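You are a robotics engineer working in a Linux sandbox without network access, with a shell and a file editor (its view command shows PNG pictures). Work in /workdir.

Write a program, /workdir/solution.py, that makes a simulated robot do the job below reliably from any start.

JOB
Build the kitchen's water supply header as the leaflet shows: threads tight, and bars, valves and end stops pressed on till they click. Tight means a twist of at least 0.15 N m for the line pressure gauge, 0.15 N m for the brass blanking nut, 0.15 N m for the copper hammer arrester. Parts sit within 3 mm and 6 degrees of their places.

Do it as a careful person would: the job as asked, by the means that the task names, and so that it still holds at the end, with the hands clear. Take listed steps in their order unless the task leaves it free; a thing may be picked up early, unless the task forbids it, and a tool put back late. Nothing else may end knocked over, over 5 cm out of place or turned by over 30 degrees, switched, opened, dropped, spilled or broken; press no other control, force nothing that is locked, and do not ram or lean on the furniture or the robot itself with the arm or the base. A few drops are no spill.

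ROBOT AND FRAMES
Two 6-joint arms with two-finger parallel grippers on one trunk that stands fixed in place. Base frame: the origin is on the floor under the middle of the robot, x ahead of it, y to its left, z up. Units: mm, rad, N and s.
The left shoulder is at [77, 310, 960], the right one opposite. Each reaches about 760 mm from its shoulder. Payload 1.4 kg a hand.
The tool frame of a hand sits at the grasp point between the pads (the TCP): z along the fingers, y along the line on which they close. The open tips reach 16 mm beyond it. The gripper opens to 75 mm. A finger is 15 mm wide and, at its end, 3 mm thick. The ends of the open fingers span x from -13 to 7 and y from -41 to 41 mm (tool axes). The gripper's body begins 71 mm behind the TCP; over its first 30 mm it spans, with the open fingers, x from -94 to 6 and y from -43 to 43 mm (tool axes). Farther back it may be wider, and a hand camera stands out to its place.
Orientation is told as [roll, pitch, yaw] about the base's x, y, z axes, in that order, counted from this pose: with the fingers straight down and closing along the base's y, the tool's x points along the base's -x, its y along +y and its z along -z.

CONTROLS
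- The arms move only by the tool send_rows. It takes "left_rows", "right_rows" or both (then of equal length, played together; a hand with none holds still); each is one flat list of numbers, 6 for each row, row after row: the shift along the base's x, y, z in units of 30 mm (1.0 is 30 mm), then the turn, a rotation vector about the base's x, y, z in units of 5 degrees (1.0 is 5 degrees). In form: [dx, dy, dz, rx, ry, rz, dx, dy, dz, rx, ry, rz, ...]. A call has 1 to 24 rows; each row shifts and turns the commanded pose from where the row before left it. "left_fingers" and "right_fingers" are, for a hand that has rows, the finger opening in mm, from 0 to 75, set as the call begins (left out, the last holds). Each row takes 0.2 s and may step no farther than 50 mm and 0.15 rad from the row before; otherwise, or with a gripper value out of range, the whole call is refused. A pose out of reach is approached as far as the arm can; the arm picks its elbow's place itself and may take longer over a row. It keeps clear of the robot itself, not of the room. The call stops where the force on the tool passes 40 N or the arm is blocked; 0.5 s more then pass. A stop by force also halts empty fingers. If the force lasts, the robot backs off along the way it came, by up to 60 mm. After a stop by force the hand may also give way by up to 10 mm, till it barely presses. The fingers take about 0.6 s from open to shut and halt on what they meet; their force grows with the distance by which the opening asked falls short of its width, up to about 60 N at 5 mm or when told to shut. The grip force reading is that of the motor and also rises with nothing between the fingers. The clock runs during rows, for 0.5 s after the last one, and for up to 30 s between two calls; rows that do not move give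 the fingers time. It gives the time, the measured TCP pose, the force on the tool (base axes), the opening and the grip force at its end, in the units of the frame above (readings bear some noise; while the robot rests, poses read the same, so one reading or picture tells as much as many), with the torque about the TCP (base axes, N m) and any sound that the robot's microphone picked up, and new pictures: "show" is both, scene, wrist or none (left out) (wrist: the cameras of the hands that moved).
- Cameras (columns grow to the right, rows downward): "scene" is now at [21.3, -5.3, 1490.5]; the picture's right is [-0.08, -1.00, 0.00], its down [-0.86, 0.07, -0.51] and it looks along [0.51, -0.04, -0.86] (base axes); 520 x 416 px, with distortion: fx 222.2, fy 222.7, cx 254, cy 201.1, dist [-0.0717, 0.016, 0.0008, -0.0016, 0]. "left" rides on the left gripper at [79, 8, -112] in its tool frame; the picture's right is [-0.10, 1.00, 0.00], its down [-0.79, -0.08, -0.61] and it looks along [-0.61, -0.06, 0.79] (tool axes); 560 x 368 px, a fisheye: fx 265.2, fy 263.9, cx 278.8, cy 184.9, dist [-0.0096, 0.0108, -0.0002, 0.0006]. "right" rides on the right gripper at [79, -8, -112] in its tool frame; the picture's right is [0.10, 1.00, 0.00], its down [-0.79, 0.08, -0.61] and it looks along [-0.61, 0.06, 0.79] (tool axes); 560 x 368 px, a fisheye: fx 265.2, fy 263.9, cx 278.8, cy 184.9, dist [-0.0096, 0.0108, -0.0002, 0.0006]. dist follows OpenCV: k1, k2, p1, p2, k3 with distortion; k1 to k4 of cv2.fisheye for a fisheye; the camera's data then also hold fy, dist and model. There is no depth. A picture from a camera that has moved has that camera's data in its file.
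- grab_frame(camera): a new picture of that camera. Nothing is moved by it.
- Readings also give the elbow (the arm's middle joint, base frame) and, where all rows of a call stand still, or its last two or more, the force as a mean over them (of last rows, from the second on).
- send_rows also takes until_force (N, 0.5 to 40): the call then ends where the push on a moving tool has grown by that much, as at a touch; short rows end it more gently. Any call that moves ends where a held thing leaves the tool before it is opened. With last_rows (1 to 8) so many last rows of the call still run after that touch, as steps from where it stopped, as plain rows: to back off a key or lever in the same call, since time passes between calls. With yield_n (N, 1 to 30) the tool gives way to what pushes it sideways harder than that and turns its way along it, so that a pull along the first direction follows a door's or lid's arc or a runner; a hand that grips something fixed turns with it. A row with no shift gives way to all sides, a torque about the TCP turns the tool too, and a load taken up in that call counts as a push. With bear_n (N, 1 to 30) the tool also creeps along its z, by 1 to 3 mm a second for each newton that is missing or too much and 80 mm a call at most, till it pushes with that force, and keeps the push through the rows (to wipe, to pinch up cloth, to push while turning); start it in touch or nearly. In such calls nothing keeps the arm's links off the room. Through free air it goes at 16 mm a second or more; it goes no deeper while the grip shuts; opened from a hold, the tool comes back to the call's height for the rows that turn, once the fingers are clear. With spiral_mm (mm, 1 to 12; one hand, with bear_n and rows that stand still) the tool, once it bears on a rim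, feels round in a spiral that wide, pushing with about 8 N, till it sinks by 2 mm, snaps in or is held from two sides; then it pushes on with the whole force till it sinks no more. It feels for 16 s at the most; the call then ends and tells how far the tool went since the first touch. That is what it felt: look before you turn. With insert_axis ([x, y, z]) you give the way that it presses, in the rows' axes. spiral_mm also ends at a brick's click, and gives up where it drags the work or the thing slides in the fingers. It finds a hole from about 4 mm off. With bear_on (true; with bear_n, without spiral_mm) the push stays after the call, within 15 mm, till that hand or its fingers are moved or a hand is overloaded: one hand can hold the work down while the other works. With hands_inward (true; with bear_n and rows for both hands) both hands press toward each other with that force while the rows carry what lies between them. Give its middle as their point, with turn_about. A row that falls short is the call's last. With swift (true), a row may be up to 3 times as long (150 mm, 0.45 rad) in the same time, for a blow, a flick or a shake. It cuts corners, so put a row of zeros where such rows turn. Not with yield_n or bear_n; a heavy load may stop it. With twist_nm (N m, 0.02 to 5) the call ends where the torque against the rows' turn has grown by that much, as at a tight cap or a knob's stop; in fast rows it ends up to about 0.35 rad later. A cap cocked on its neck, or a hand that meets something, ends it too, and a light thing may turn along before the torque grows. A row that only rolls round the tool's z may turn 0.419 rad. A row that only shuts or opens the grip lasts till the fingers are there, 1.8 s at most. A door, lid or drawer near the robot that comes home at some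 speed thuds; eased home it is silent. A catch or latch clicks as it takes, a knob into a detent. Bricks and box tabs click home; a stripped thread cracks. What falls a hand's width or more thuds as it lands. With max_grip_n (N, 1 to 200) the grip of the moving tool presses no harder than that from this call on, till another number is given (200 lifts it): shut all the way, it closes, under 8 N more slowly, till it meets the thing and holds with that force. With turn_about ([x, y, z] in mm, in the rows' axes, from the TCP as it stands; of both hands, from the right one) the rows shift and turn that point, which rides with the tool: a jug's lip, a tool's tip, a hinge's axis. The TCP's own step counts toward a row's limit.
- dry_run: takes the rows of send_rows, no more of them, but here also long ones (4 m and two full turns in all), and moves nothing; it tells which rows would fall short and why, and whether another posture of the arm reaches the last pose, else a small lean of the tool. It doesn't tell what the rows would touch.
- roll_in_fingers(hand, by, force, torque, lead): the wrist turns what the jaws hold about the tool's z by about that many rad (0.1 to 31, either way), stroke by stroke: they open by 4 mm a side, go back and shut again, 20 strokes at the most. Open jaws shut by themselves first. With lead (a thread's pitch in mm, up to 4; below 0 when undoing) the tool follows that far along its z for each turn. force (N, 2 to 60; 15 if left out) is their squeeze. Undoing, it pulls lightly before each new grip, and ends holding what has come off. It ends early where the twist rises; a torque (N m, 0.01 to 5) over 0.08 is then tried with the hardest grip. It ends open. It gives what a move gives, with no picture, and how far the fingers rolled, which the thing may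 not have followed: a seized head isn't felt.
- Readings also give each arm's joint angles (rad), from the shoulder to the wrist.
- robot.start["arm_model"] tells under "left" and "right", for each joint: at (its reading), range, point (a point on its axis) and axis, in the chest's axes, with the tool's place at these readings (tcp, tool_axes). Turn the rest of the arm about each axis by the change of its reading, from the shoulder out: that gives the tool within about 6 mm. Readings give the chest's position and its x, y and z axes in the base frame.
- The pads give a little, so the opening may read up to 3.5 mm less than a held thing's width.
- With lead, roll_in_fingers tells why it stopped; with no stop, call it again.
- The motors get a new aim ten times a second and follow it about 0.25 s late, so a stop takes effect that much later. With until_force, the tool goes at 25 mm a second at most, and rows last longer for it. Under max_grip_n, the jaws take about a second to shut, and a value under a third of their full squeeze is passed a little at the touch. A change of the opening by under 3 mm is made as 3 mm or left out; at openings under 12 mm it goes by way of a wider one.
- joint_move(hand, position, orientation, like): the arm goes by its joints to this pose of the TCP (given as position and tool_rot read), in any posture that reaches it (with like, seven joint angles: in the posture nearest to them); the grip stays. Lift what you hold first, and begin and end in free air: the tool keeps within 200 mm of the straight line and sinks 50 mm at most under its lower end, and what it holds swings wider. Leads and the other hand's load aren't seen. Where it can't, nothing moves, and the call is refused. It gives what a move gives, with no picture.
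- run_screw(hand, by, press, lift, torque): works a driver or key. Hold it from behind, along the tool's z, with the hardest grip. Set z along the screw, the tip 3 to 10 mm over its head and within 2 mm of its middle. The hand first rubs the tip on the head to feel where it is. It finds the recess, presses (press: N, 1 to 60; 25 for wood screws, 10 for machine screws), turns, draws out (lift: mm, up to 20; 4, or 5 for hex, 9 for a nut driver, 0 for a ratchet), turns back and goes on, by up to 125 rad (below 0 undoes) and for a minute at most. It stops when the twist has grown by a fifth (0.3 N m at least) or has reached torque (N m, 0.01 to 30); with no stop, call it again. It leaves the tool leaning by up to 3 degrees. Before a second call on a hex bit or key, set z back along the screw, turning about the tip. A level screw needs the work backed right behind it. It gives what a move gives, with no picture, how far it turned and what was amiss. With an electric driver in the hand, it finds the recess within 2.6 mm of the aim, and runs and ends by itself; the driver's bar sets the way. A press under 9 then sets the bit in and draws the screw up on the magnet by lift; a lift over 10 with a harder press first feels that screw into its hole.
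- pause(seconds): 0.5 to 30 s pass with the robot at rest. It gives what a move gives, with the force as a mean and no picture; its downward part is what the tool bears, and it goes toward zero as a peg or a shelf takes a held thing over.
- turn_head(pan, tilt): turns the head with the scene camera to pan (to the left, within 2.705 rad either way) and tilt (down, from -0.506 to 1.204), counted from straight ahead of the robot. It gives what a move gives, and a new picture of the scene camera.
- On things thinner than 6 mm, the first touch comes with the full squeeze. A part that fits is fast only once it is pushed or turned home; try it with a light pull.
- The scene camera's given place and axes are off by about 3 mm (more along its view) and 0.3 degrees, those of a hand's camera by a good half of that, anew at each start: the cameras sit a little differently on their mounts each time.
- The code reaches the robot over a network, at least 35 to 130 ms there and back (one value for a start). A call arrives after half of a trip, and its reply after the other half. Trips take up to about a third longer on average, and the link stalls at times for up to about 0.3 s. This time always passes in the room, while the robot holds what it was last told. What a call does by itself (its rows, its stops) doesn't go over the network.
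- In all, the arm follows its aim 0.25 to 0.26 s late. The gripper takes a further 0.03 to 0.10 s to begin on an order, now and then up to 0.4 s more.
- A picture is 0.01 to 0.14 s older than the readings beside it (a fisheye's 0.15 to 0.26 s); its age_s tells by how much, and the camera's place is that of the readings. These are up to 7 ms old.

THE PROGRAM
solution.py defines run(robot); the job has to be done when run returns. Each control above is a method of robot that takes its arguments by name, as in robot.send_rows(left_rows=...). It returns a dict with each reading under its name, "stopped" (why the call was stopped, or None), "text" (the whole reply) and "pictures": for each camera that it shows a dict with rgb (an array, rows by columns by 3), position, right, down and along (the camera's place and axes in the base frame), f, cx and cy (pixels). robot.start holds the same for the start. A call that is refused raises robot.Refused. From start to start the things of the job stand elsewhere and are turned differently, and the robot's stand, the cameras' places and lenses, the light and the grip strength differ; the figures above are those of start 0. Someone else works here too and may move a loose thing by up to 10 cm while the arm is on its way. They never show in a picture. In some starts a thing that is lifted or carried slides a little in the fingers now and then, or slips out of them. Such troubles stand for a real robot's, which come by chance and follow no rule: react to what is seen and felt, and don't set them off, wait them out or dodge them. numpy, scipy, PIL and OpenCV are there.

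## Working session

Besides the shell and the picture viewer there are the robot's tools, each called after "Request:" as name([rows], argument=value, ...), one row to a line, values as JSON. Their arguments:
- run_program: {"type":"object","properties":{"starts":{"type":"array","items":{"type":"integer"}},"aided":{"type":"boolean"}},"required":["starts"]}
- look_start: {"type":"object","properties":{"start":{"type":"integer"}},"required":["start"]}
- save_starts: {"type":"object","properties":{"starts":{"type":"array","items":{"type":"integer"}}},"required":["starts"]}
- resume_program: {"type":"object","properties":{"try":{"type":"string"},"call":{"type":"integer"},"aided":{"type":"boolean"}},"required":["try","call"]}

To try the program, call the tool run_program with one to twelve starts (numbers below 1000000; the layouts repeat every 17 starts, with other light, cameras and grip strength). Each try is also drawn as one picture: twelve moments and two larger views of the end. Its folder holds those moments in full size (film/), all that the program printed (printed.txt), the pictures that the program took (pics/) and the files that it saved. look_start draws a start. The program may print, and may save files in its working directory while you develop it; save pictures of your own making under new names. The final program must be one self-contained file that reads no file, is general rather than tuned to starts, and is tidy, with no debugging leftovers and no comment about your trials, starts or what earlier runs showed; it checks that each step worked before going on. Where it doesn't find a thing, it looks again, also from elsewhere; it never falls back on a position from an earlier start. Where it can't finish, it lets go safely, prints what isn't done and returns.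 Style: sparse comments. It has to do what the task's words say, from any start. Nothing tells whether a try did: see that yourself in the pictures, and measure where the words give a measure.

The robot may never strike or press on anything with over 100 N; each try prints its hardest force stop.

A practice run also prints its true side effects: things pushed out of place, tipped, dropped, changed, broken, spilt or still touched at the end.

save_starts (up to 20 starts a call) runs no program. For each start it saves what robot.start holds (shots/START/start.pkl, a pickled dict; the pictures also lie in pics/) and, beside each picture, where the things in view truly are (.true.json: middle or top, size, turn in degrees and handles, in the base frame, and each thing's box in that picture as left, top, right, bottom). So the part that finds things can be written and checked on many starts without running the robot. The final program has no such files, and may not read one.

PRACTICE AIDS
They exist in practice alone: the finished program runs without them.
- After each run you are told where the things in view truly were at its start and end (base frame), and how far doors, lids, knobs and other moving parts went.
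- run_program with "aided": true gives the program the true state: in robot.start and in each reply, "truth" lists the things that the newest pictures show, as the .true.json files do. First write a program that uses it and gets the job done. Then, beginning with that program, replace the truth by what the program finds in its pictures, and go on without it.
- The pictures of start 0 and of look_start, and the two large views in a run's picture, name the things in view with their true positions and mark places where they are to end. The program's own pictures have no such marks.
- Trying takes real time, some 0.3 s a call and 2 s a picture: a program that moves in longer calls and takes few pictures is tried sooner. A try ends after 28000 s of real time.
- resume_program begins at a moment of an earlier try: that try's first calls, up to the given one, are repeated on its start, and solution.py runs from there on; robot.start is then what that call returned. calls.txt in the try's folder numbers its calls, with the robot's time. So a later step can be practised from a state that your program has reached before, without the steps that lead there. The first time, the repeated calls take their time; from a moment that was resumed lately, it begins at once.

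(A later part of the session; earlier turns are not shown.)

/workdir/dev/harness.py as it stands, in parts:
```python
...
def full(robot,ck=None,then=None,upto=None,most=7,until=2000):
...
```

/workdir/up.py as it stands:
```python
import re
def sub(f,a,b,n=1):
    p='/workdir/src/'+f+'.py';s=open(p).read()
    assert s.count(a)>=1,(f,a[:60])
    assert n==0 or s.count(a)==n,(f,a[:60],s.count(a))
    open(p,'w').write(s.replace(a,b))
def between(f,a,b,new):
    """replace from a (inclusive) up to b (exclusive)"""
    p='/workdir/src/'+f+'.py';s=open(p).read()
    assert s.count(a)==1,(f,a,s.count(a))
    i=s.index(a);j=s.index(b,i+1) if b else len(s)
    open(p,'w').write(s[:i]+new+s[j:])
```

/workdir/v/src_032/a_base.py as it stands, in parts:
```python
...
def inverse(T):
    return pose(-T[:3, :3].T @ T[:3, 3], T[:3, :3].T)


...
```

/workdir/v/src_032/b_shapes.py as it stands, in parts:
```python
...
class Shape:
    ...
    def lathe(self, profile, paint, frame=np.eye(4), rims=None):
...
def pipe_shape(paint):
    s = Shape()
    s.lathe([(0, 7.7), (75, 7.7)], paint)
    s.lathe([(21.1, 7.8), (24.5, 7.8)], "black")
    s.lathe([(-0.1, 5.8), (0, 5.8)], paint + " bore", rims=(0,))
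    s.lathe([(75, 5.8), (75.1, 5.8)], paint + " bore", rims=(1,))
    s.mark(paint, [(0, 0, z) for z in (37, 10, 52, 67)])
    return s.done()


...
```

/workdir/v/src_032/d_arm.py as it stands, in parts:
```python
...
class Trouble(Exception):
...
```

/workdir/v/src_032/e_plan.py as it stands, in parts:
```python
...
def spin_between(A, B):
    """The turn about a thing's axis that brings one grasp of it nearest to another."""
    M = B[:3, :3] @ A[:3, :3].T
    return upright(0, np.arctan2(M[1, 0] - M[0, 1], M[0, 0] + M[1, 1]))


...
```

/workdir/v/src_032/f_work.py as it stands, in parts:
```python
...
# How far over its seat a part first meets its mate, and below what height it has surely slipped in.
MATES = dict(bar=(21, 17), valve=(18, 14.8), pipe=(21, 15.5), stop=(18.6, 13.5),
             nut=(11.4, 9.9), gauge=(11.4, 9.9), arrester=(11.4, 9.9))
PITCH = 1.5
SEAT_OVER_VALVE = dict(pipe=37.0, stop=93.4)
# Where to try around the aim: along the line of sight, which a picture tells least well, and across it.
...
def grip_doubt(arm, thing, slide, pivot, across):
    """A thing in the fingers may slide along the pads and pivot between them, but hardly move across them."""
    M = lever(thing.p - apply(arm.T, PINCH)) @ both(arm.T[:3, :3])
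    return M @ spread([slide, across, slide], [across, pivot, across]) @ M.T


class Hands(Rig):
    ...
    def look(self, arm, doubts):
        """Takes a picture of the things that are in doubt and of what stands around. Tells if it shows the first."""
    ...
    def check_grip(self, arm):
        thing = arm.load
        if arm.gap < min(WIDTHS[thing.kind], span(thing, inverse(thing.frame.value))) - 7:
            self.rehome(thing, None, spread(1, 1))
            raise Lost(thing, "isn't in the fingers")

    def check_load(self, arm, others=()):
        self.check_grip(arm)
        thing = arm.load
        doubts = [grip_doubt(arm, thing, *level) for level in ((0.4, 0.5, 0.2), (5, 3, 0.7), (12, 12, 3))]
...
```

```bash
cd /workdir && cat src/g_find.py src/h_job.py
```

```text
# ---------------------------------------------------------------- finding

GRID = np.stack(np.meshgrid(np.arange(250, 790, 5.0), np.arange(-680, 681, 5.0), [0], indexing="ij"), -1).reshape(-1, 3)
FLATS = ("board", "tray")
HEAD_VIEWS = ((0, 0.95), (0.3, 1.1), (-0.3, 0.85))
BOARD_VIEWS = ((-60, 90, 172, -30, 12), (10, 60, 142, -55, 42), (30, 70, 122, 5, 42), (-20, 10, 102, -25, 30), (-170, 130, 122, -45, 5))
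TRAY_VIEWS = ((40, -10, 150, -30, 35), (30, 30, 150, 30, 30), (-70, 20, 150, 0, 5), (-140, -40, 130, 25, 0), (-110, 90, 130, -30, 5))
SLOTS = list(zip(np.linspace(-112, 112, 5), ("red", "blue", "blue", "red", "blue")))
TRAY_SEATS = (
    [("bar", "red", upright([10, 70, 0.5])), ("arrester", "", upright([84.3, -2, 0.4]))]
    + [("stop", "", upright([x, -72, 0.4])) for x, _ in SLOTS],
    [("bar", "blue", upright([10.3, -70.3, 0.6]))]
    + [("valve", colour, upright([x + 0.4, 2, 0.4], -np.pi / 2)) for x, colour in SLOTS]
    + [("pipe", colour, upright([x, 68, 0])) for x, colour in SLOTS])


def attitudes(thing):
    """The ways in which a thing may rest, with its first mark over the origin."""
    yaws = np.arange(-12, 13, 4) * DEG if thing.kind in FLATS else YAWS if thing.kind == "bar" else [0]
    turns = [rot(EZ * yaw) for yaw in yaws]
    if thing.kind == "bar":
        turns += [turn @ rot(EX * side * np.pi / 2) for turn in turns for side in (1, -1)]
    elif thing.kind not in FLATS:
        tips, yaws = ((66, 90), YAWS[::3]) if thing.kind == "gauge" else ((90,), YAWS[:18:3])
        turns += [rot(EZ * yaw) @ rot(EY * tip * DEG) @ rot(EZ * np.pi / 2) for yaw in yaws for tip in tips]
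        turns += [rot(EX * np.pi)] * (thing.kind == "gauge")
    return [pose([*-(R @ thing.shape.marks[0][1])[:2], -(thing.shape.corners @ R[2]).min()], R) for R in turns]


def variants(thing, T):
    """The poses that fill about the same room as this one."""
    spins = dict(valve=YAWS[::3], nut=YAWS[:6:3], gauge=YAWS[:6:3], arrester=YAWS[:6:3]).get(thing.kind, [0])
    one_way = thing.kind in ("valve", "gauge", "bar") or thing.kind == "arrester" and stands(T)
    poses = [end @ upright(0, spin) for end in ([T] if one_way else [T, end_over_end(thing, T)]) for spin in spins]
    return [T for T in poses if not would_roll(thing, T)]


class Colours:
    """What a shot shows of each paint, outside of the things that are known."""

    def __init__(self, shot, world):
        self.shot, self.view, self.maps = shot, inverse(shot.camera()[0]), {}
        self.open = np.ones(shot.rgb.shape[:2], np.uint8)
        for _, shape, T in world.scenery(shot):
            for corners, (_, paint, *_) in zip(shape.parts, shape.solids):
                X = apply(T, (corners[:, None] + corners).reshape(-1, 3) / 2 if len(corners) == 8 else corners)
                if paint not in (PAINT["wood"], PAINT["green"]) and (X[:, 2] > 5).any():
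                    cv2.fillConvexPoly(self.open, cv2.convexHull(np.round(shot.lens.project(X[X[:, 2] > 5])).astype(np.int32)), 0)
        self.open = cv2.erode(self.open, np.ones((3, 3), np.uint8))
        self.tints = cv2.GaussianBlur(colour_features(shot.rgb), (0, 0), 1.5 if shot.arm else 0.6)
        seen, rows, columns = self.pixels(GRID[::7] + EZ * BENCH_HEIGHT)
        around = self.tints[rows[seen], columns[seen]]
        around = around[norm(around - TINTS[PAINT["bench"]], axis=1) < 0.3]
        self.bench = np.median(np.vstack([around, TINTS[PAINT["bench"]]]), 0)

    def pixels(self, points):
        X = apply(self.view, points)
        uv = self.shot.lens.project(X)
        seen = self.shot.shows(uv) & (X[..., 2] > 5)
        columns, rows = np.moveaxis(np.round(uv * seen[..., None]).astype(int), -1, 0)
        return seen & (self.open[rows, columns] > 0), rows, columns

    def likeness(self, paint, points):
        if paint not in self.maps:
            weights = np.float32([1, 1, 1 if paint in (PAINT["white"], PAINT["black"]) else 0.3])
            want, step = (TINTS[paint] - TINTS[PAINT["bench"]]) * weights, (self.tints - self.bench) * weights
            along = step @ unit(want)
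            self.maps[paint] = (np.clip(2 * along / norm(want) - 0.3, 0, 1)
                                * np.clip(5 * along / (norm(step, axis=2) + 1e-6) - 3.6, 0, 1)).astype(np.float32)
        seen, rows, columns = self.pixels(points)
        return np.array([self.maps[paint][rows, columns] * seen, seen])


def colour_votes(thing, colours, floor):
    """Poses of a thing for which the shots show its paints, each with a score; the best first."""
    def score(marks, T, cells):
        like, seen = sum(np.max([c.likeness(paint, cells + apply(T, point)) for paint in paints], 0)
                         for c in colours for paints, point in marks)
        return like / (seen + 0.5 * len(marks))

    marks, votes, likely = thing.shape.marks, [], {}
    halo = [(marks[0][0], point) for point in RING[::3] * (thing.shape.reach + 15)]
    for number, T in enumerate(attitudes(thing)):
        height = round(apply(T, marks[0][1])[2] / 4)
        if height not in likely:
            first = score(marks[:1], T, floor)
            likely[height] = floor[np.argsort(-first)[:min(1500, (first > 0.1).sum())]]
        cells = likely[height]
        scores = score(marks, T, cells) - score(halo, pose(apply(T, thing.shape.middle) * [1, 1, 0]), cells)
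        votes += [(s, number, shifted(T, cell)) for s, cell in zip(scores, cells) if s > 0.12]
    return sorted(votes, key=lambda vote: -vote[0])


def candidates(thing, colours, floor):
    """The best poses of a thing by colour, spot by spot."""
    votes = colour_votes(thing, colours, floor)
    middles = np.reshape([apply(T, thing.shape.middle)[:2] for *_, T in votes], (-1, 2))
    left = np.ones(len(votes), bool)
    while left.any():
        top = left.argmax()
        near = left & (norm(middles - middles[top], axis=1) < max(22, 0.7 * thing.shape.reach))
        left &= ~near
        poses = {}
        for i in np.flatnonzero(near):
            if votes[i][0] > 0.7 * votes[top][0]:
                poses.setdefault(votes[i][1], votes[i][2])
        yield apply(votes[top][2], thing.shape.middle), list(poses.values())


def merit(sightings):
    return sum(s.held - 0.3 * s.count for s in sightings)


def convincing(sightings):
    return [s for s in sightings if s.held > 0.35 * s.count]


def new_thing(kind, colour="", frame=None):
    return Thing(kind, colour, SHAPES[kind](colour) if colour else SHAPES[kind](), frame)


class Finder(Hands):
    def floor(self):
        """The grid of spots, each at the height of the bench, tray or board there."""
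        x, y, _ = (GRID - self.board.p).T
        grid = GRID[(x > -255) & (x < np.where(abs(y) < 455, 150, 230)) & (abs(y) < 600)] + EZ * BENCH_HEIGHT
        for flat in (t for t in self.world.things if t.kind in FLATS):
            grid[(abs(apply(inverse(flat.T), grid)) < flat.shape.parts[0].max(0))[:, :2].all(1), 2] = flat.p[2]
        return grid

    def find_flat(self, shots, kind, shape, seats=()):
        """Finds the board or a tray in the last overview; a tray comes with the parts that it should hold."""
        world, shot, fits = self.world, shots[-1], []
        spots = candidates(Thing(kind, "", shape), [Colours(shot, world)], GRID + EZ * BENCH_HEIGHT)
        for _, (T, *_) in itertools.islice(spots, 3):
            things = [Thing(kind, "", shape, world.add(Frame(T), spread([12, 12, 0.7], [0.05, 0.05, 3])))]
            for part, colour, seat in seats:
                link = things[0].frame, lever(T[:3, :3] @ seat[:3, 3])
                doubt = spread([0.8, 0.8, 0.3], [0.1, 0.1, 0.3 if part == "bar" else 15])
                things.append(new_thing(part, colour, world.add(Frame(T @ seat), doubt, [link])))
            fits.append((things, world.match([shot], things, (3, 1.5))))
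        things, sightings = max(fits, key=lambda fit: merit(fit[1]), default=((), ()))
        self.trace("flat", things[0], [round(quality(f[1]) * 100) for f in fits])
        if quality(sightings) > 0.35:
            world.things += things
            world.accept(convincing(sightings))
        self.settle(shots)
        return quality(sightings) > 0.35

    def learn(self, shot, widths=()):
        self.world.accept(convincing(self.world.match([shot], self.world.things, widths)))

    def review(self, shots):
        """Fits everything to all these shots anew, and drops the parts that they don't show."""
        world = self.world
        found = [s for shot in shots for s in world.match([shot], world.things)]
        for thing in world.things[:]:
            q = quality([s for s in found if s.thing is thing and s.shot.arm])
            self.trace("review", thing, round(q * 100))
            if thing.kind not in FLATS and q < 0.42:
                world.things.remove(thing)
        world.sightings = []
        world.accept([s for s in convincing(found) if s.thing in world.things])
        self.settle(shots)

    def survey(self):
        """Finds the board and the trays, and learns the arms' errors from close views of them."""
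        for arm in self.arms:
            arm.follow([shifted(arm.T, EZ * max(0, 950 - arm.T[2, 3])), arm.home])
        flats = [("board", board_shape()), *(("tray", tray_shape(i), TRAY_SEATS[i]) for i in (0, 1))]
        shots = []
        for view in HEAD_VIEWS:
            if flats:
                shots.append(self.overview(*view))
            while flats and self.find_flat(shots, *flats[0]):
                flats.pop(0)
        if flats:
            raise Trouble(f"a {flats[0][0]} is nowhere in sight")
        trays = [t for t in self.world.things if t.kind == "tray"]
        for arm in self.arms:
            tray = max(trays, key=lambda t: arm.sign * t.p[1])
            for middle, views in ((self.board.p, BOARD_VIEWS), (tray.p, TRAY_VIEWS)):
                for x, y, z, yaw, tilt in views:
                    poses = (tool_pose(middle + [x, arm.sign * y, z], arm.sign * yaw * DEG, t * DEG) for t in range(tilt, 66, 5))
                    for T in itertools.islice((T for T in poses if arm.ease(T) > 7), 1):
                        arm.follow([T], rest=1)
                        shots.append(self.shoot(arm))
                        self.learn(shots[-1], (6, 3, 1.5))
            arm.follow([arm.home])
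        self.review(shots)
        return shots

    def viewpoints(self, point):
        """An arm, and two poses from which its camera has a close, free view of a point."""
        relief = self.relief()
        ways = np.array(list(itertools.product((0, 45, 90), np.arange(0, 51, 5) * DEG, YAWS)))
        poses = np.array([tool_pose(point, yaw, tilt) @ pose([-20, 0, -100 - 25 * tilt - extra]) for extra, tilt, yaw in ways])
        choices = []
        for arm in self.arms:
            eyes = (poses @ arm.given_mount)[:, :3, 3]
            sight = point + (eyes - point)[:, None] * np.linspace(0.05, 0.8, 40)[:, None]
            costs = ways[:, 0] / 60 + ways[:, 1] ** 2 + 3 * (relief.over(sight)[..., 0] > sight[..., 2]).any(1)
            costs[(arm.ease(poses) < 3) | (arm.room(poses, relief, arm.skin(75)) < 15)] = np.inf
            first = costs.argmin()
            again = costs + 3 * np.maximum(1 - norm(eyes - eyes[first], axis=1) / 150, 0)
            choices.append((costs.min() + again.min(), arm, poses[[first, again.argmin()]]))
        cost, arm, views = min(choices, key=lambda choice: choice[0])
        return arm, views if np.isfinite(cost) else []

    def close_shots(self, point, count=2):
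        arm, views = self.viewpoints(point)
        shots = []
        for T in views[:count]:
            self.clear_for(arm)
            arm.go(T, self.relief(), 75)
            shots.append(self.shoot(arm))
            self.learn(shots[-1])
        return shots

    def fit(self, thing, poses, shots, widths):
        """Fits a thing's outline from each of these poses; gives the best pose, its frame and its sightings."""
        fits = []
        for T in poses:
            if abs(T[2, 2]) > 0.99 and thing.kind != "bar":
                doubt = spread([3, 3, 0.7], [0.3, 0.3, 15])
            else:
                arm = lever(-T[:3, :3] @ thing.shape.middle)
                doubt = arm @ spread([4, 4, 3], 5 if thing.kind == "bar" else 12) @ arm.T
            thing.frame = self.world.add(Frame(T), doubt)
            found = self.world.match(shots, [thing], widths)
            fits.append((found[0].shot.camera()[0] @ found[0].T if found else T, thing.frame, found))
        return max(fits, key=lambda fit: merit(fit[2]))

    def make_out(self, thing, poses, shots):
        T, *_ = self.fit(thing, poses, shots, (3, 1.5))
        return self.fit(thing, variants(thing, T), shots, (1.5,))[1:]

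    def take_in(self, thing, poses, shots):
        """Tells if these close shots show the thing at one of these poses, and takes it in if so."""
        thing.frame, found = self.make_out(thing, poses, shots)
        twin = dict(nut="stop", stop="nut").get(thing.kind)
        rival = self.make_out(new_thing(twin), poses, shots)[1] if twin and quality(found) > 0.43 else []
        self.trace("examine", thing, thing.p, thing.T[:3, 2], len(poses), round(quality(found) * 100), round(merit(found)), round(merit(rival)))
        seen = quality(found) > 0.43 and merit(found) > max(merit(rival), 15)
        if seen:
            self.world.things.append(thing)
            self.world.accept(found)
        return seen

    def spots(self, thing, shots, point, radius, count):
        """The likeliest spots for a thing around a point, by the colours in these shots."""
        floor = self.floor()
        floor = floor[norm((floor - point)[:, :2], axis=1) < radius + thing.shape.reach]
        return list(itertools.islice(candidates(thing, [Colours(s, self.world) for s in shots], floor), count)) if shots else []

    def searches(self):
        """Sets of shots of the whole bench, each more thorough than the last."""
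        for view in HEAD_VIEWS[:2]:
            for arm in self.arms:
                self.go_home(arm)
            yield [self.overview(*view)]
        for side, x in itertools.product((1, -1), (-160, 30)):
            yield [shot for y in (40, 200, 360, 500)
                   for shot in self.close_shots(np.array([self.board.p[0] + x, side * y, BENCH_HEIGHT + 20]), 1)]

    def search(self, thing, shots, centre, radius):
        """Examines the likeliest spots for a thing: around the centre in these shots, and then everywhere."""
        tried = []
        for wide in itertools.chain([shots], self.searches()):
            for point, _ in self.spots(thing, wide, centre, radius, 3):
                if all(norm(point - other) > 20 for other in tried):
                    tried.append(point)
                    close = self.close_shots(point)
                    seen = any(self.take_in(thing, poses, close) for _, poses in self.spots(thing, close, point, 30, 2))
                    self.settle(shots)
                    if seen:
                        return
            radius = np.inf
        thing.frame = None
        raise Trouble(f"the {thing.name} can't be found")

    def find(self, thing, shots=()):
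        """Looks for a thing, first where it was last seen."""
        axis = np.zeros(3)
        if thing.frame:
            last = thing.T
            axis, centre = last[:3, 2], apply(last, thing.shape.middle)
            shots = self.close_shots(centre)
            if not (shots and self.take_in(thing, [last], shots)):
                self.search(thing, shots, centre, 130)
        else:
            self.search(thing, shots, self.board.p, np.inf)
        # A valve looks alike at both ends; they are still known if it has only rolled or been shifted.
        if thing.kind == "valve" and abs(thing.T[:3, 2] @ axis) < 0.85:
            self.unknown_ends.add(thing)
        elif thing.kind == "valve" and thing.T[:3, 2] @ axis < 0:
            self.swap_ends(thing)
        self.settle(shots)
# ---------------------------------------------------------------- the job

OUTLETS = (("red", 1), ("red", 0), ("blue", 1), ("blue", 2), ("blue", 0))
STEPS = ([("bar", "red", None), ("bar", "blue", None), ("nut", "red", 2), ("gauge", "blue", 3)]
         + [("valve", *outlet) for outlet in OUTLETS] + [("arrester", "red", 3)]
         + [(kind, *outlet) for kind in ("pipe", "stop") for outlet in OUTLETS])
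ATTEMPTS = 10
DOUBTS_ON_MATE = dict(bar=spread([0.8, 0.8, 1], 0.4), valve=spread([0.4, 0.4, 1], [0.7, 0.7, 3]),
                      pipe=spread([0.3, 0.3, 0.4], [0.6, 0.6, 5]), stop=spread([2, 2, 0.7], [2, 2, 5]))


def part_for(step):
    kind, row, _ = step
    return kind, row if kind in ("bar", "valve", "pipe") else ""


def describe(step):
    kind, row, port = step
    return f"the {row} bar" if port is None else f"the {kind} at port {port + 1} of the {row} bar"


class Job(Finder):
    def __init__(self, robot):
        super().__init__(robot)
        self.parts, self.fitted = [], {}

    def take_stock(self):
        shots = self.survey()
        self.parts = [t for t in self.world.things if t.kind not in FLATS]
        missing = [part_for(step) for step in STEPS]
        for thing in self.parts:
            missing.remove((thing.kind, thing.colour))
        # Parts with colours of their own come first, so that their brass isn't taken for the nut or a stop.
        for part in sorted(missing, key=lambda part: ("bar", "arrester", "gauge", "valve", "pipe", "nut", "stop").index(part[0])):
            self.parts.append(new_thing(*part))
            try:
                self.find(self.parts[-1], shots)
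            except Trouble as trouble:
                self.recover(trouble)
        self.settle()

    def mate(self, step):
        kind, row, port = step
        if kind == "bar":
            return self.board
        return self.fitted[dict(pipe=("valve", row, port), stop=("pipe", row, port)).get(kind, ("bar", row, None))]

    def seat(self, step):
        kind, row, port = step
        if kind == "bar":
            return self.board.T @ upright([ROW if row == "red" else -ROW, 0, 8.4], -np.pi / 2)
        if kind in SEAT_OVER_VALVE:
            return upright(apply(self.fitted["valve", row, port].T, EZ * SEAT_OVER_VALVE[kind]))
        return self.mate(step).T @ upright([PORTS[port], 0, 27.8], -np.pi / 2)

    def in_place(self, thing, seat):
        off, turn = offsets(thing, seat), rotvec((inverse(seat) @ thing.T)[:3, :3])
        self.trace("check", thing, off, turn / DEG)
        if thing.kind == "pipe":
            return mated(thing, seat) and off[0, 2] < 3
        return (norm(off[:, :2], axis=1).max() < 2.7 and off[:, 2].max() < (2.8 if thing in self.clicked else 1.8)
                and angle_between(thing.T[:3, 2], EZ) < 5.5 * DEG and (thing.kind == "stop" or abs(turn[2]) < 5 * DEG))

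    def choose(self, step):
        """The loose part for this step that is the easiest to bring."""
        loose = [t for t in self.parts if (t.kind, t.colour) == part_for(step) and t not in self.fitted.values()]
        known = [t for t in loose if t in self.world.things]
        handy = [t for t in known if stands(t.T)] or known or loose[:1]
        return handy[0] if len(handy) == 1 else min(handy, key=lambda t: self.plan(t, self.seat(step)).cost)

    def fetch(self, thing, step):
        """Takes a part in a grip that suits its seat. Gives the arm, and the place as it is known at any time."""
        for toll in (2, 3, 4, 6, 8, 12, 16, 24):
            leg = self.plan(thing, self.seat(step), toll)
            self.trace("leg", thing, leg)
            if not np.isfinite(leg.cost):
                break
            if leg.start[:3, 2] @ thing.T[:3, 2] < 0:
                self.swap_ends(thing)
            end, seat = leg.end, self.seat(step)
            self.take(leg.arm, thing, leg.grasp)
            if thing.kind != "bar" and (thing.kind != "valve" or not leg.final and not lies(end)):
                end = end @ spin_between(inverse(thing.frame.value), leg.grasp)
            if leg.final:
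                return leg.arm, lambda: self.seat(step) @ inverse(seat) @ end
            self.set_down(leg.arm, end)
        raise Trouble(f"there is no way to take the {thing.name}")

    def push_on(self, thing, step):
        started = mated(thing, self.seat(step))
        if not started:
            self.clicked.discard(thing)
        arm, place = self.fetch(thing, step)
        if not started:
            self.lower(arm, place, self.mate(step))
        self.press(arm, place)
        self.attach(thing, self.mate(step), place(), DOUBTS_ON_MATE[thing.kind])
        doubts = [spread(0.1, 0.1), spread([2, 2, 5], 1 if thing.kind in ("bar", "pipe") else 4)]
        if not self.look(arm, {thing: doubts, **self.leaning(self.mate(step), place())}):
            raise Lost(thing, "didn't stay on")
        if not self.in_place(thing, self.seat(step)):
            raise Trouble(f"the {thing.name} isn't home")
        if thing.kind == "pipe":
            self.attach(thing, self.mate(step), place(), DOUBTS_ON_MATE["pipe"])
        if thing.kind != "pipe" and thing not in self.clicked:
            # A valve looks alike at both ends, but the wrong one slides home without a click.
            if thing.kind == "valve":
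                self.swap_ends(thing)
                self.unknown_ends.discard(thing)
            raise Trouble(f"the {thing.name} hasn't clicked")

    def screw_on(self, thing, step):
        if not mated(thing, self.seat(step)):
            arm, place = self.fetch(thing, step)
            self.lower(arm, place, self.mate(step))
            self.catch_thread(arm, place)
        self.screw(thing, lambda: self.seat(step))

    def empty_hand(self, arm):
        if arm.load:
            arm.set_fingers(0)
            self.check_grip(arm)
            self.put_away(arm)
        elif arm.shut:
            self.let_go(arm)

    def let_go(self, arm):
        if arm.load:
            self.rehome(arm.load, None, spread(2, 3))
        arm.set_fingers(arm.gap + 10)
        self.withdraw(arm, arm.T)

    def recover(self, trouble, tries=3):
        """Gets both hands empty and clear."""
        print(trouble)
        if isinstance(trouble, Lost) and trouble.thing in self.world.things:
            self.world.things.remove(trouble.thing)
        try:
            for arm in self.arms:
                if tries:
                    self.empty_hand(arm)
                elif arm.shut:
                    self.let_go(arm)
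        except Trouble as further:
            if tries:
                self.recover(further, tries - 1)

    def mount(self, step):
        thing, vain_searches = self.choose(step), 0
        for _ in range(ATTEMPTS):
            try:
                if thing not in self.world.things:
                    self.find(thing)
                (self.screw_on if thing.kind in THREADED else self.push_on)(thing, step)
                self.fitted[step] = thing
                return
            except Trouble as trouble:
                self.recover(trouble)
            vain_searches += not thing.frame
            if vain_searches == 2:
                break
        raise Trouble(f"{describe(step)} won't go on")

    def stand_back(self):
        for arm in self.arms:
            try:
                self.go_home(arm)
            except Trouble as trouble:
                print(trouble)


def run(robot):
    job = Job(robot)
    try:
        job.take_stock()
        for step in STEPS:
            job.mount(step)
    except Exception as trouble:
        job.recover(trouble)
    if job.world.things:
        job.stand_back()
    left = [describe(step) for step in STEPS if step not in job.fitted]
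    print("Not done: " + ", ".join(left) if left else "The header is built.")
```

```bash
cd /workdir && cat dev/harness.py dev/core.py
```

```text
from core import *
import core,io,sys,traceback
SKIP=('taken','stops so far','stopped in','left_','right_','chest','head','time','left joints','right joints','truth')
def notes(r): return [l for l in r['text'].split('\n') if not l.startswith(SKIP)]
class Tap:
    """Logs calls; counts them for checkpoints."""
    def __init__(s,robot,n=0,verbose=False):
        s._r=robot;s.start=robot.start;s.Refused=robot.Refused;s.n=n;s.f=open('calls.pkl','wb');s.verbose=verbose;s.last=None;s.truth=None;s.t=0
        s._log('start',{},robot.start)
    def _log(s,name,kw,r):
        d={k:v for k,v in r.items() if k!='pictures'}
        d['pictures']={c:{**{k:v for k,v in p.items() if k!='rgb'},'png':cv2.imencode('.png',p['rgb'])[1]} for c,p in (r.get('pictures') or {}).items()}
        pickle.dump((s.n,name,kw,d),s.f);s.f.flush()
    def __getattr__(s,name):
        def f(**kw):
            s.n+=1;r=getattr(s._r,name)(**kw);s._log(name,kw,r);s.last=r;s.t=r.get('time',s.t)
            if r.get('truth'):s.truth=r['truth']
            if s.verbose and name!='grab_frame' and (notes(r) or r['stopped']):print(f'  #{s.n}',r['stopped'] or '',notes(r))
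            return r
        return f
def readlog(path):
    out=[];f=open(path+'/calls.pkl','rb')
    while True:
        try:n,name,kw,d=pickle.load(f)
        except Exception:return out
        for p in d['pictures'].values():p['rgb']=cv2.imdecode(p.pop('png'),1)
        out.append((n,name,kw,d))
def save(job,name):
    robot=job.robot;job.robot=None;k=job.known_grasps;job.known_grasps={}
    Shot.__getstate__=lambda s:{**s.__dict__,'blurs':{}}
    pickle.dump((robot.n,job),open(f'ck_{name}.pkl','wb'));job.robot=robot;job.known_grasps=k
    print(f'== checkpoint {name} at call {robot.n} t={robot.t} cpu',round(time.process_time()),flush=True)
def hands(path,robot=None,cls=None):
    n,job=pickle.load(open(path if path.startswith('/') else '/workdir/runs/'+path,'rb'))
    job.robot=Tap(robot,n,True) if robot else None
    job.__class__=Job;job.known_grasps={}
    for k,v in dict(clicked=set(),unknown_ends={t for t in job.world.things if t.kind=='valve' and not stands(t.T)}).items():job.__dict__.setdefault(k,v)
    for a in job.arms:a.__dict__.setdefault('shut',False)
    for t in {*job.world.things,*job.__dict__.get('parts',())}:
        t.shape=board_shape() if t.kind=='board' else tray_shape(len(t.shape.parts)>4) if t.kind=='tray' else new_thing(t.kind,t.colour).shape
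    return job
def pr(*a): print(*[np.round(x,1) if isinstance(x,(np.ndarray,float,np.floating)) else x for x in a],flush=True)
def d6(A,B): return difference(A,B)*[1,1,1,57.3,57.3,57.3]
def named(rig,n,k=0): return [t for t in rig.world.things if t.name==n][k]
def yt(T): return round(heading(cross(T[:3,1],EZ))/DEG),round(np.arctan2(-T[2,0],-T[2,2])/DEG),*([round(np.arcsin(T[2,1])/DEG)] if abs(T[2,1])>.05 else [])
def leg(L,t): pr('LEG',t.name,L.arm.side,L.final,L.cost,'h',apply(L.grasp,PINCH),'from',yt(L.start@L.grasp),'to',yt(L.end@L.grasp),L.end[:3,3],L.end[:3,2])
SPOTS={}
def terr(s,t):
    tr=getattr(s.robot,'truth',None);tr=tr.get('things') if isinstance(tr,dict) else tr
    c=apply(t.T,t.shape.corners);c=(c.min(0)+c.max(0))/2
    C=[x for x in tr or () if t.kind in x['name'] and t.colour in x['name'] and 'centre' in x]
    if not C:return []
    x=min(C,key=lambda x:norm(c-x['centre']))
    return ['err',c-x['centre'],'tilt',x.get('tilt')] if norm(c-x['centre'])<25 else []
def _shown(s,shot,things):
    cv2.imwrite(f'ov_{s.robot.n:04d}_{shot.arm.side}.jpg',draw(s.world,shot),[cv2.IMWRITE_JPEG_QUALITY,80])
    for t in things:
        pr(f'  #{s.robot.n} look',t.name,'q',SPOTS.get(t),t.p,rotvec(t.T[:3,:3])/DEG,*(['inhand',apply(inverse(t.frame.value),PINCH),yt(inverse(t.frame.value))] if t.holder else []),*terr(s,t))
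def _trace(s,tag,t,*a):
    if tag=='save':return save(s,t if isinstance(t,str) else '%02d'%STEPS.index(t))
    if tag=='leg':return leg(a[0],t)
    if tag=='spot':SPOTS[t]=a[0];return
    if tag=='review':return print(t.name,a[0],end='; ')
    pr(f'  #{s.robot.n} t={s.robot.t}',tag,getattr(t,'name',None) or t.side,*[x*[1,1,1,57.3,57.3,57.3] if np.shape(x)==(6,) and tag!='check' else np.ravel(x) if np.ndim(x)>1 else x for x in a])
Hands.trace=_trace;Hands.shown=_shown
def _build(s):
    if not s.parts:s.take_stock();s.trace('save','stock')
    for step in STEPS:
        if step not in s.fitted:s.mount(step);s.trace('save',step)
    s.stand_back()
Job.build=_build
def full(robot,ck=None,then=None,upto=None,most=7,until=2000):
    out=sys.stdout;sys.stdout=open('log.txt','w',buffering=1);t0=time.time()
    job=hands(ck,robot,Job) if ck else Job(Tap(robot,0,True))
    if upto:
        mount=Job.mount
        def limited(s,step):
            if STEPS.index(step)>upto or os.path.exists('/workdir/HALT'):raise KeyboardInterrupt
            mount(s,step)
        Job.mount=limited
    rec=Job.recover;count=[0]
    def recover(s,e,*a):
        print(f'!! #{s.robot.n} t={s.robot.t}',repr(e));print(f'#{s.robot.n}',str(e)[:90],file=out)
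        count[0]+=1
        if os.path.exists('/workdir/HALT') or count[0]>most or s.robot.t>until:raise KeyboardInterrupt
        rec(s,e,*a)
    Job.recover=recover
    try: (then or Job.build)(job)
    except Trouble as e: print('GAVE UP',e,file=out)
    except KeyboardInterrupt: pass
    except Exception: traceback.print_exc(file=sys.stdout);print(traceback.format_exc()[-500:],file=out)
    import resource
    print('DONE',len(job.fitted),'of',len(STEPS),'t',job.robot.t,'cpu',round(time.process_time()),'real',round(time.time()-t0),'MB',resource.getrusage(0).ru_maxrss//1024,file=out)
def freefit(job,a,tag=''):
    w=job.world;shot=job.shoot(a);C0=shot.camera()[0]
    m=w.add(Frame(C0.copy()),spread(8,2));s2=copy.copy(shot);s2.mount,s2.arm=m,None
    near=[t for t in w.things if norm(t.p-a.T[:3,3])<400 and 'bar' not in t.name and not t.holder]
    S=convincing(w.match([s2],near,(6,3,1.5)))
    vals=[u.value for u in w.unknowns];away=w.away.copy()
    w.accept(S);C=m.value
    for u,v in zip(w.unknowns,vals):u.value=v
    w.sightings=[];w.away=away;w.covariance=None;job.settle()
    pr(tag,job.robot.n,job.robot.t,a.side,a.q/DEG,(a.chain.solve(a.aim)-a.q)/DEG,'q',round(quality(S)*100),d6(C,C0))
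import os,glob
os.environ.setdefault('OMP_NUM_THREADS','1');os.environ.setdefault('OPENBLAS_NUM_THREADS','1')
for _f in sorted(glob.glob('/workdir/src/*.py')): exec(compile(open(_f).read(),_f,'exec'))
import pickle,time
np.set_printoptions(precision=2,suppress=True,linewidth=200)
cv2.setNumThreads(1)
def draw(w,shot,things=None,s=2,crop=None):
    im=cv2.resize(np.ascontiguousarray((255*(np.asarray(shot.rgb,np.float32)[...,::-1]/255)**.8).astype(np.uint8)),None,fx=s,fy=s,interpolation=cv2.INTER_CUBIC)
    for o in w.outlines([shot],things or w.things):
        o.find_edges(3);o.pull(np.zeros(6),0)
        for uv,h in zip(o.uv,o.held):
            cv2.circle(im,tuple(np.round(((uv+.5)*s-.5)*16).astype(int)),16 if s>2 else 12,(0,255,0) if h>.5 else (255,0,255),-1,cv2.LINE_AA,4)
    if shot.arm: im=im[::-1,::-1]
    if crop: im=im[crop[1]*s:crop[3]*s,crop[0]*s:crop[2]*s]
    return np.ascontiguousarray(im)
```

```bash
cd /workdir && python3 - <<'E'
from up import *
sub('b_shapes','s.lathe([(21.1, 7.8), (24.5, 7.8)], "black")','s.lathe([(22, 7.8), (24.3, 7.8)], "black")')
sub('b_shapes','s.lathe([(-0.1, 5.8), (0, 5.8)], paint + " bore", rims=(0,))','s.lathe([(-0.1, 5.5), (0, 5.5)], paint + " bore", rims=(0,))')
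sub('b_shapes','s.lathe([(75, 5.8), (75.1, 5.8)], paint + " bore", rims=(1,))','s.lathe([(75, 5.5), (75.1, 5.5)], paint + " bore", rims=(1,))')
sub('f_work','pipe=(21, 15.5), stop=(18.6, 13.5)','pipe=(21.5, 16), stop=(18.2, 13.5)')
sub('f_work','SEAT_OVER_VALVE = dict(pipe=37.0, stop=93.4)','SEAT_OVER_VALVE = dict(pipe=36.5, stop=93.3)')
sub('f_work','''        thing = arm.load
        doubts = [grip_doubt(arm, thing, *level) for level in ((0.4, 0.5, 0.2), (5, 3, 0.7), (12, 12, 3))]
        if not self.look(arm, {thing: doubts, **dict(others)}):
            raise Trouble(f"the {thing.name} can't be made out in the fingers")
''','''        thing = arm.load
        grasp = inverse(thing.frame.value)
        doubts = [grip_doubt(arm, thing, *level) for level in ((0.4, 0.5, 0.2), (5, 3, 0.7), (12, 12, 3))]
        if not self.look(arm, {thing: doubts, **dict(others)}):
            raise Trouble(f"the {thing.name} can't be made out in the fingers")
        if thing.kind in ("pipe", "stop"):
            thing.frame.value = thing.frame.value @ spin_between(grasp, inverse(thing.frame.value))
''')
E
cd dev; timeout 500 python3 mock.py 025_start74/ck_stock.pkl | tail -3; cd ..; cat > solution.py <<'E'
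import sys; sys.path.insert(0,'/workdir/dev')
from harness import *
def run(robot): full(robot,most=9,until=2600)
E
ls /workdir/HALT 2>/dev/null; for s in 142 145 148 150 136 140 141 146; do echo $s $((s%17)); done; df -h /workdir | tail -1; grep -h "check stop\|check .* pipe" runs/03[234]*/log.txt | cut -c1-140 | head -40
```

```text
142 6
145 9
148 12
150 14
136 0
140 4
141 5
146 10
/dev/vda        252G  3.6G   78G   5% /
  #729 t=1351.4 check red pipe [-0.3  0.8 -2.5] [ 1.9  2.9 29.8]
  #765 t=1405.3 check red pipe [ 0.1 -0.3 -0.8] [  0.4  -0.3 -20.9]
  #800 t=1454.9 check blue pipe [ 0.3 -0.5 -0.5] [-0.6 -0.2 80.1]
  #816 t=1482.4 check blue pipe [ 0.2 -0.1 -0.6] [  0.6  -0.6 -10.4]
  #842 t=1521.9 check blue pipe [ 0.1  0.1 -0.3] [ 0.2 -0.3 30. ]
  #874 t=1572.0 check stop [-1.5  1.1  0.4] [  1.2  -0.4 -10.2]
  #901 t=1611.2 check stop [-0.3 -0.1  0.4] [  0.2  -0.1 -49.5]
  #922 t=1646.0 check stop [-0.  -0.   0.3] [-0.3  0.7 30.5]
  #989 t=1737.4 check stop [-0.3  0.2  0.2] [  1.    0.5 -99.3]
  #1008 t=1770.0 check stop [-0.   0.2  0.3] [-0.2  1.  40.8]
  #725 t=1280.7 check red pipe [-0.3  0.1 -1.3] [-0.1 -1.1 69.8]
  #768 t=1335.8 check red pipe [-0.6  0.1 -0.8] [0.9 1.2 9.2]
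  #787 t=1366.3 check blue pipe [-0.1 -0.  -1.2] [ 0.1  0.5 -6.4]
  #896 t=1503.9 check blue pipe [ 0.4 -0.4  0.1] [  0.1  -0.5 -19.2]
  #916 t=1536.2 check blue pipe [-1.4 -0.5 -1.9] [-3.2  5.   3.7]
  #969 t=1611.1 check stop [ 0.4 -0.3 -0. ] [  0.6  -0.2 -29.7]
  #1005 t=1663.1 check stop [-0.1  0.3  0. ] [ 0.   0.1 50. ]
  #1029 t=1705.3 check stop [ 0.4  1.  -0.1] [ 1.6 -0.  10.3]
  #1051 t=1743.7 check stop [ 0.2  0.2 -0.4] [ 0.4  0.3 20.3]
  #1086 t=1813.8 check stop [ 0.5  0.6 -0. ] [ -0.   -0.2 120.4]
  #780 t=1454.3 check red pipe [ 0.2  0.2 -0.8] [ 0.1  0.  40.3]
  #807 t=1497.3 check red pipe [-0.1 -0.2 -1. ] [-0.7  0.6 -9.7]
  #824 t=1526.0 check blue pipe [ 0.1 -0.4 -1.8] [-0.3 -0.4 80.4]
  #847 t=1559.9 check blue pipe [ 0.6 -0.4 -0.4] [-0.3 -1.1 40.5]
  #878 t=1601.4 check blue pipe [-0.1  0.  -0.9] [-0.1  0.  29.9]
  #897 t=1636.7 check stop [-0.2  0.7  0.3] [  0.8   0.2 -59.4]
  #917 t=1668.5 check stop [-0.1 -0.1 -0.2] [ -0.8   0.2 -59.9]
  #946 t=1711.9 check stop [0.6 0.9 0.4] [-0.2  0.6 60.5]
  #964 t=1741.2 check stop [0.5 0.8 0.1] [ -0.2   0.7 -40.5]
  #984 t=1773.1 check stop [0.1 0.2 0.1] [ 0.1  0.6 60.2]Traceback (most recent call last):
  File "/workdir/dev/mock.py", line 19, in <module>
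    blank=readlog('/workdir/runs/025_start67')[0][3]['pictures']
          ~~~~~~~^^^^^^^^^^^^^^^^^^^^^^^^^^^^^
  File "/workdir/dev/harness.py", line 22, in readlog
    out=[];f=open(path+'/calls.pkl','rb')
             ~~~~^^^^^^^^^^^^^^^^^^^^^^^^
FileNotFoundError: [Errno 2] No such file or directory: '/workdir/runs/025_start67/calls.pkl'
```

```bash
cd /workdir && python3 - <<'E'
from up import *
sub('f_work','stop=(18.2, 13.5)','stop=(18, 13.5)')
sub('f_work','stop=93.3)','stop=93.5)')
E
cd dev; sed -i "s#blank=readlog('/workdir/runs/025_start67')\[0\]\[3\]\['pictures'\]#blank=pickle.load(open('/workdir/shots/0/start.pkl','rb'))['pictures']#" mock.py; timeout 500 python3 mock.py 025_start74/ck_stock.pkl 2>&1 | tail -3 | cut -c1-200
```

```text
  #864 t=1377.89999999999 press stop 14 [0. 0. 0.] [-0.4 -0.5  2.8 -0.2 -0.2 -0.1]
  #868 t=1382.79999999999 bearings left 0 0 985
  #868 t=1382.79999999999 check stop [0. 0. 0.] [ 0.   0.  50.1]
```

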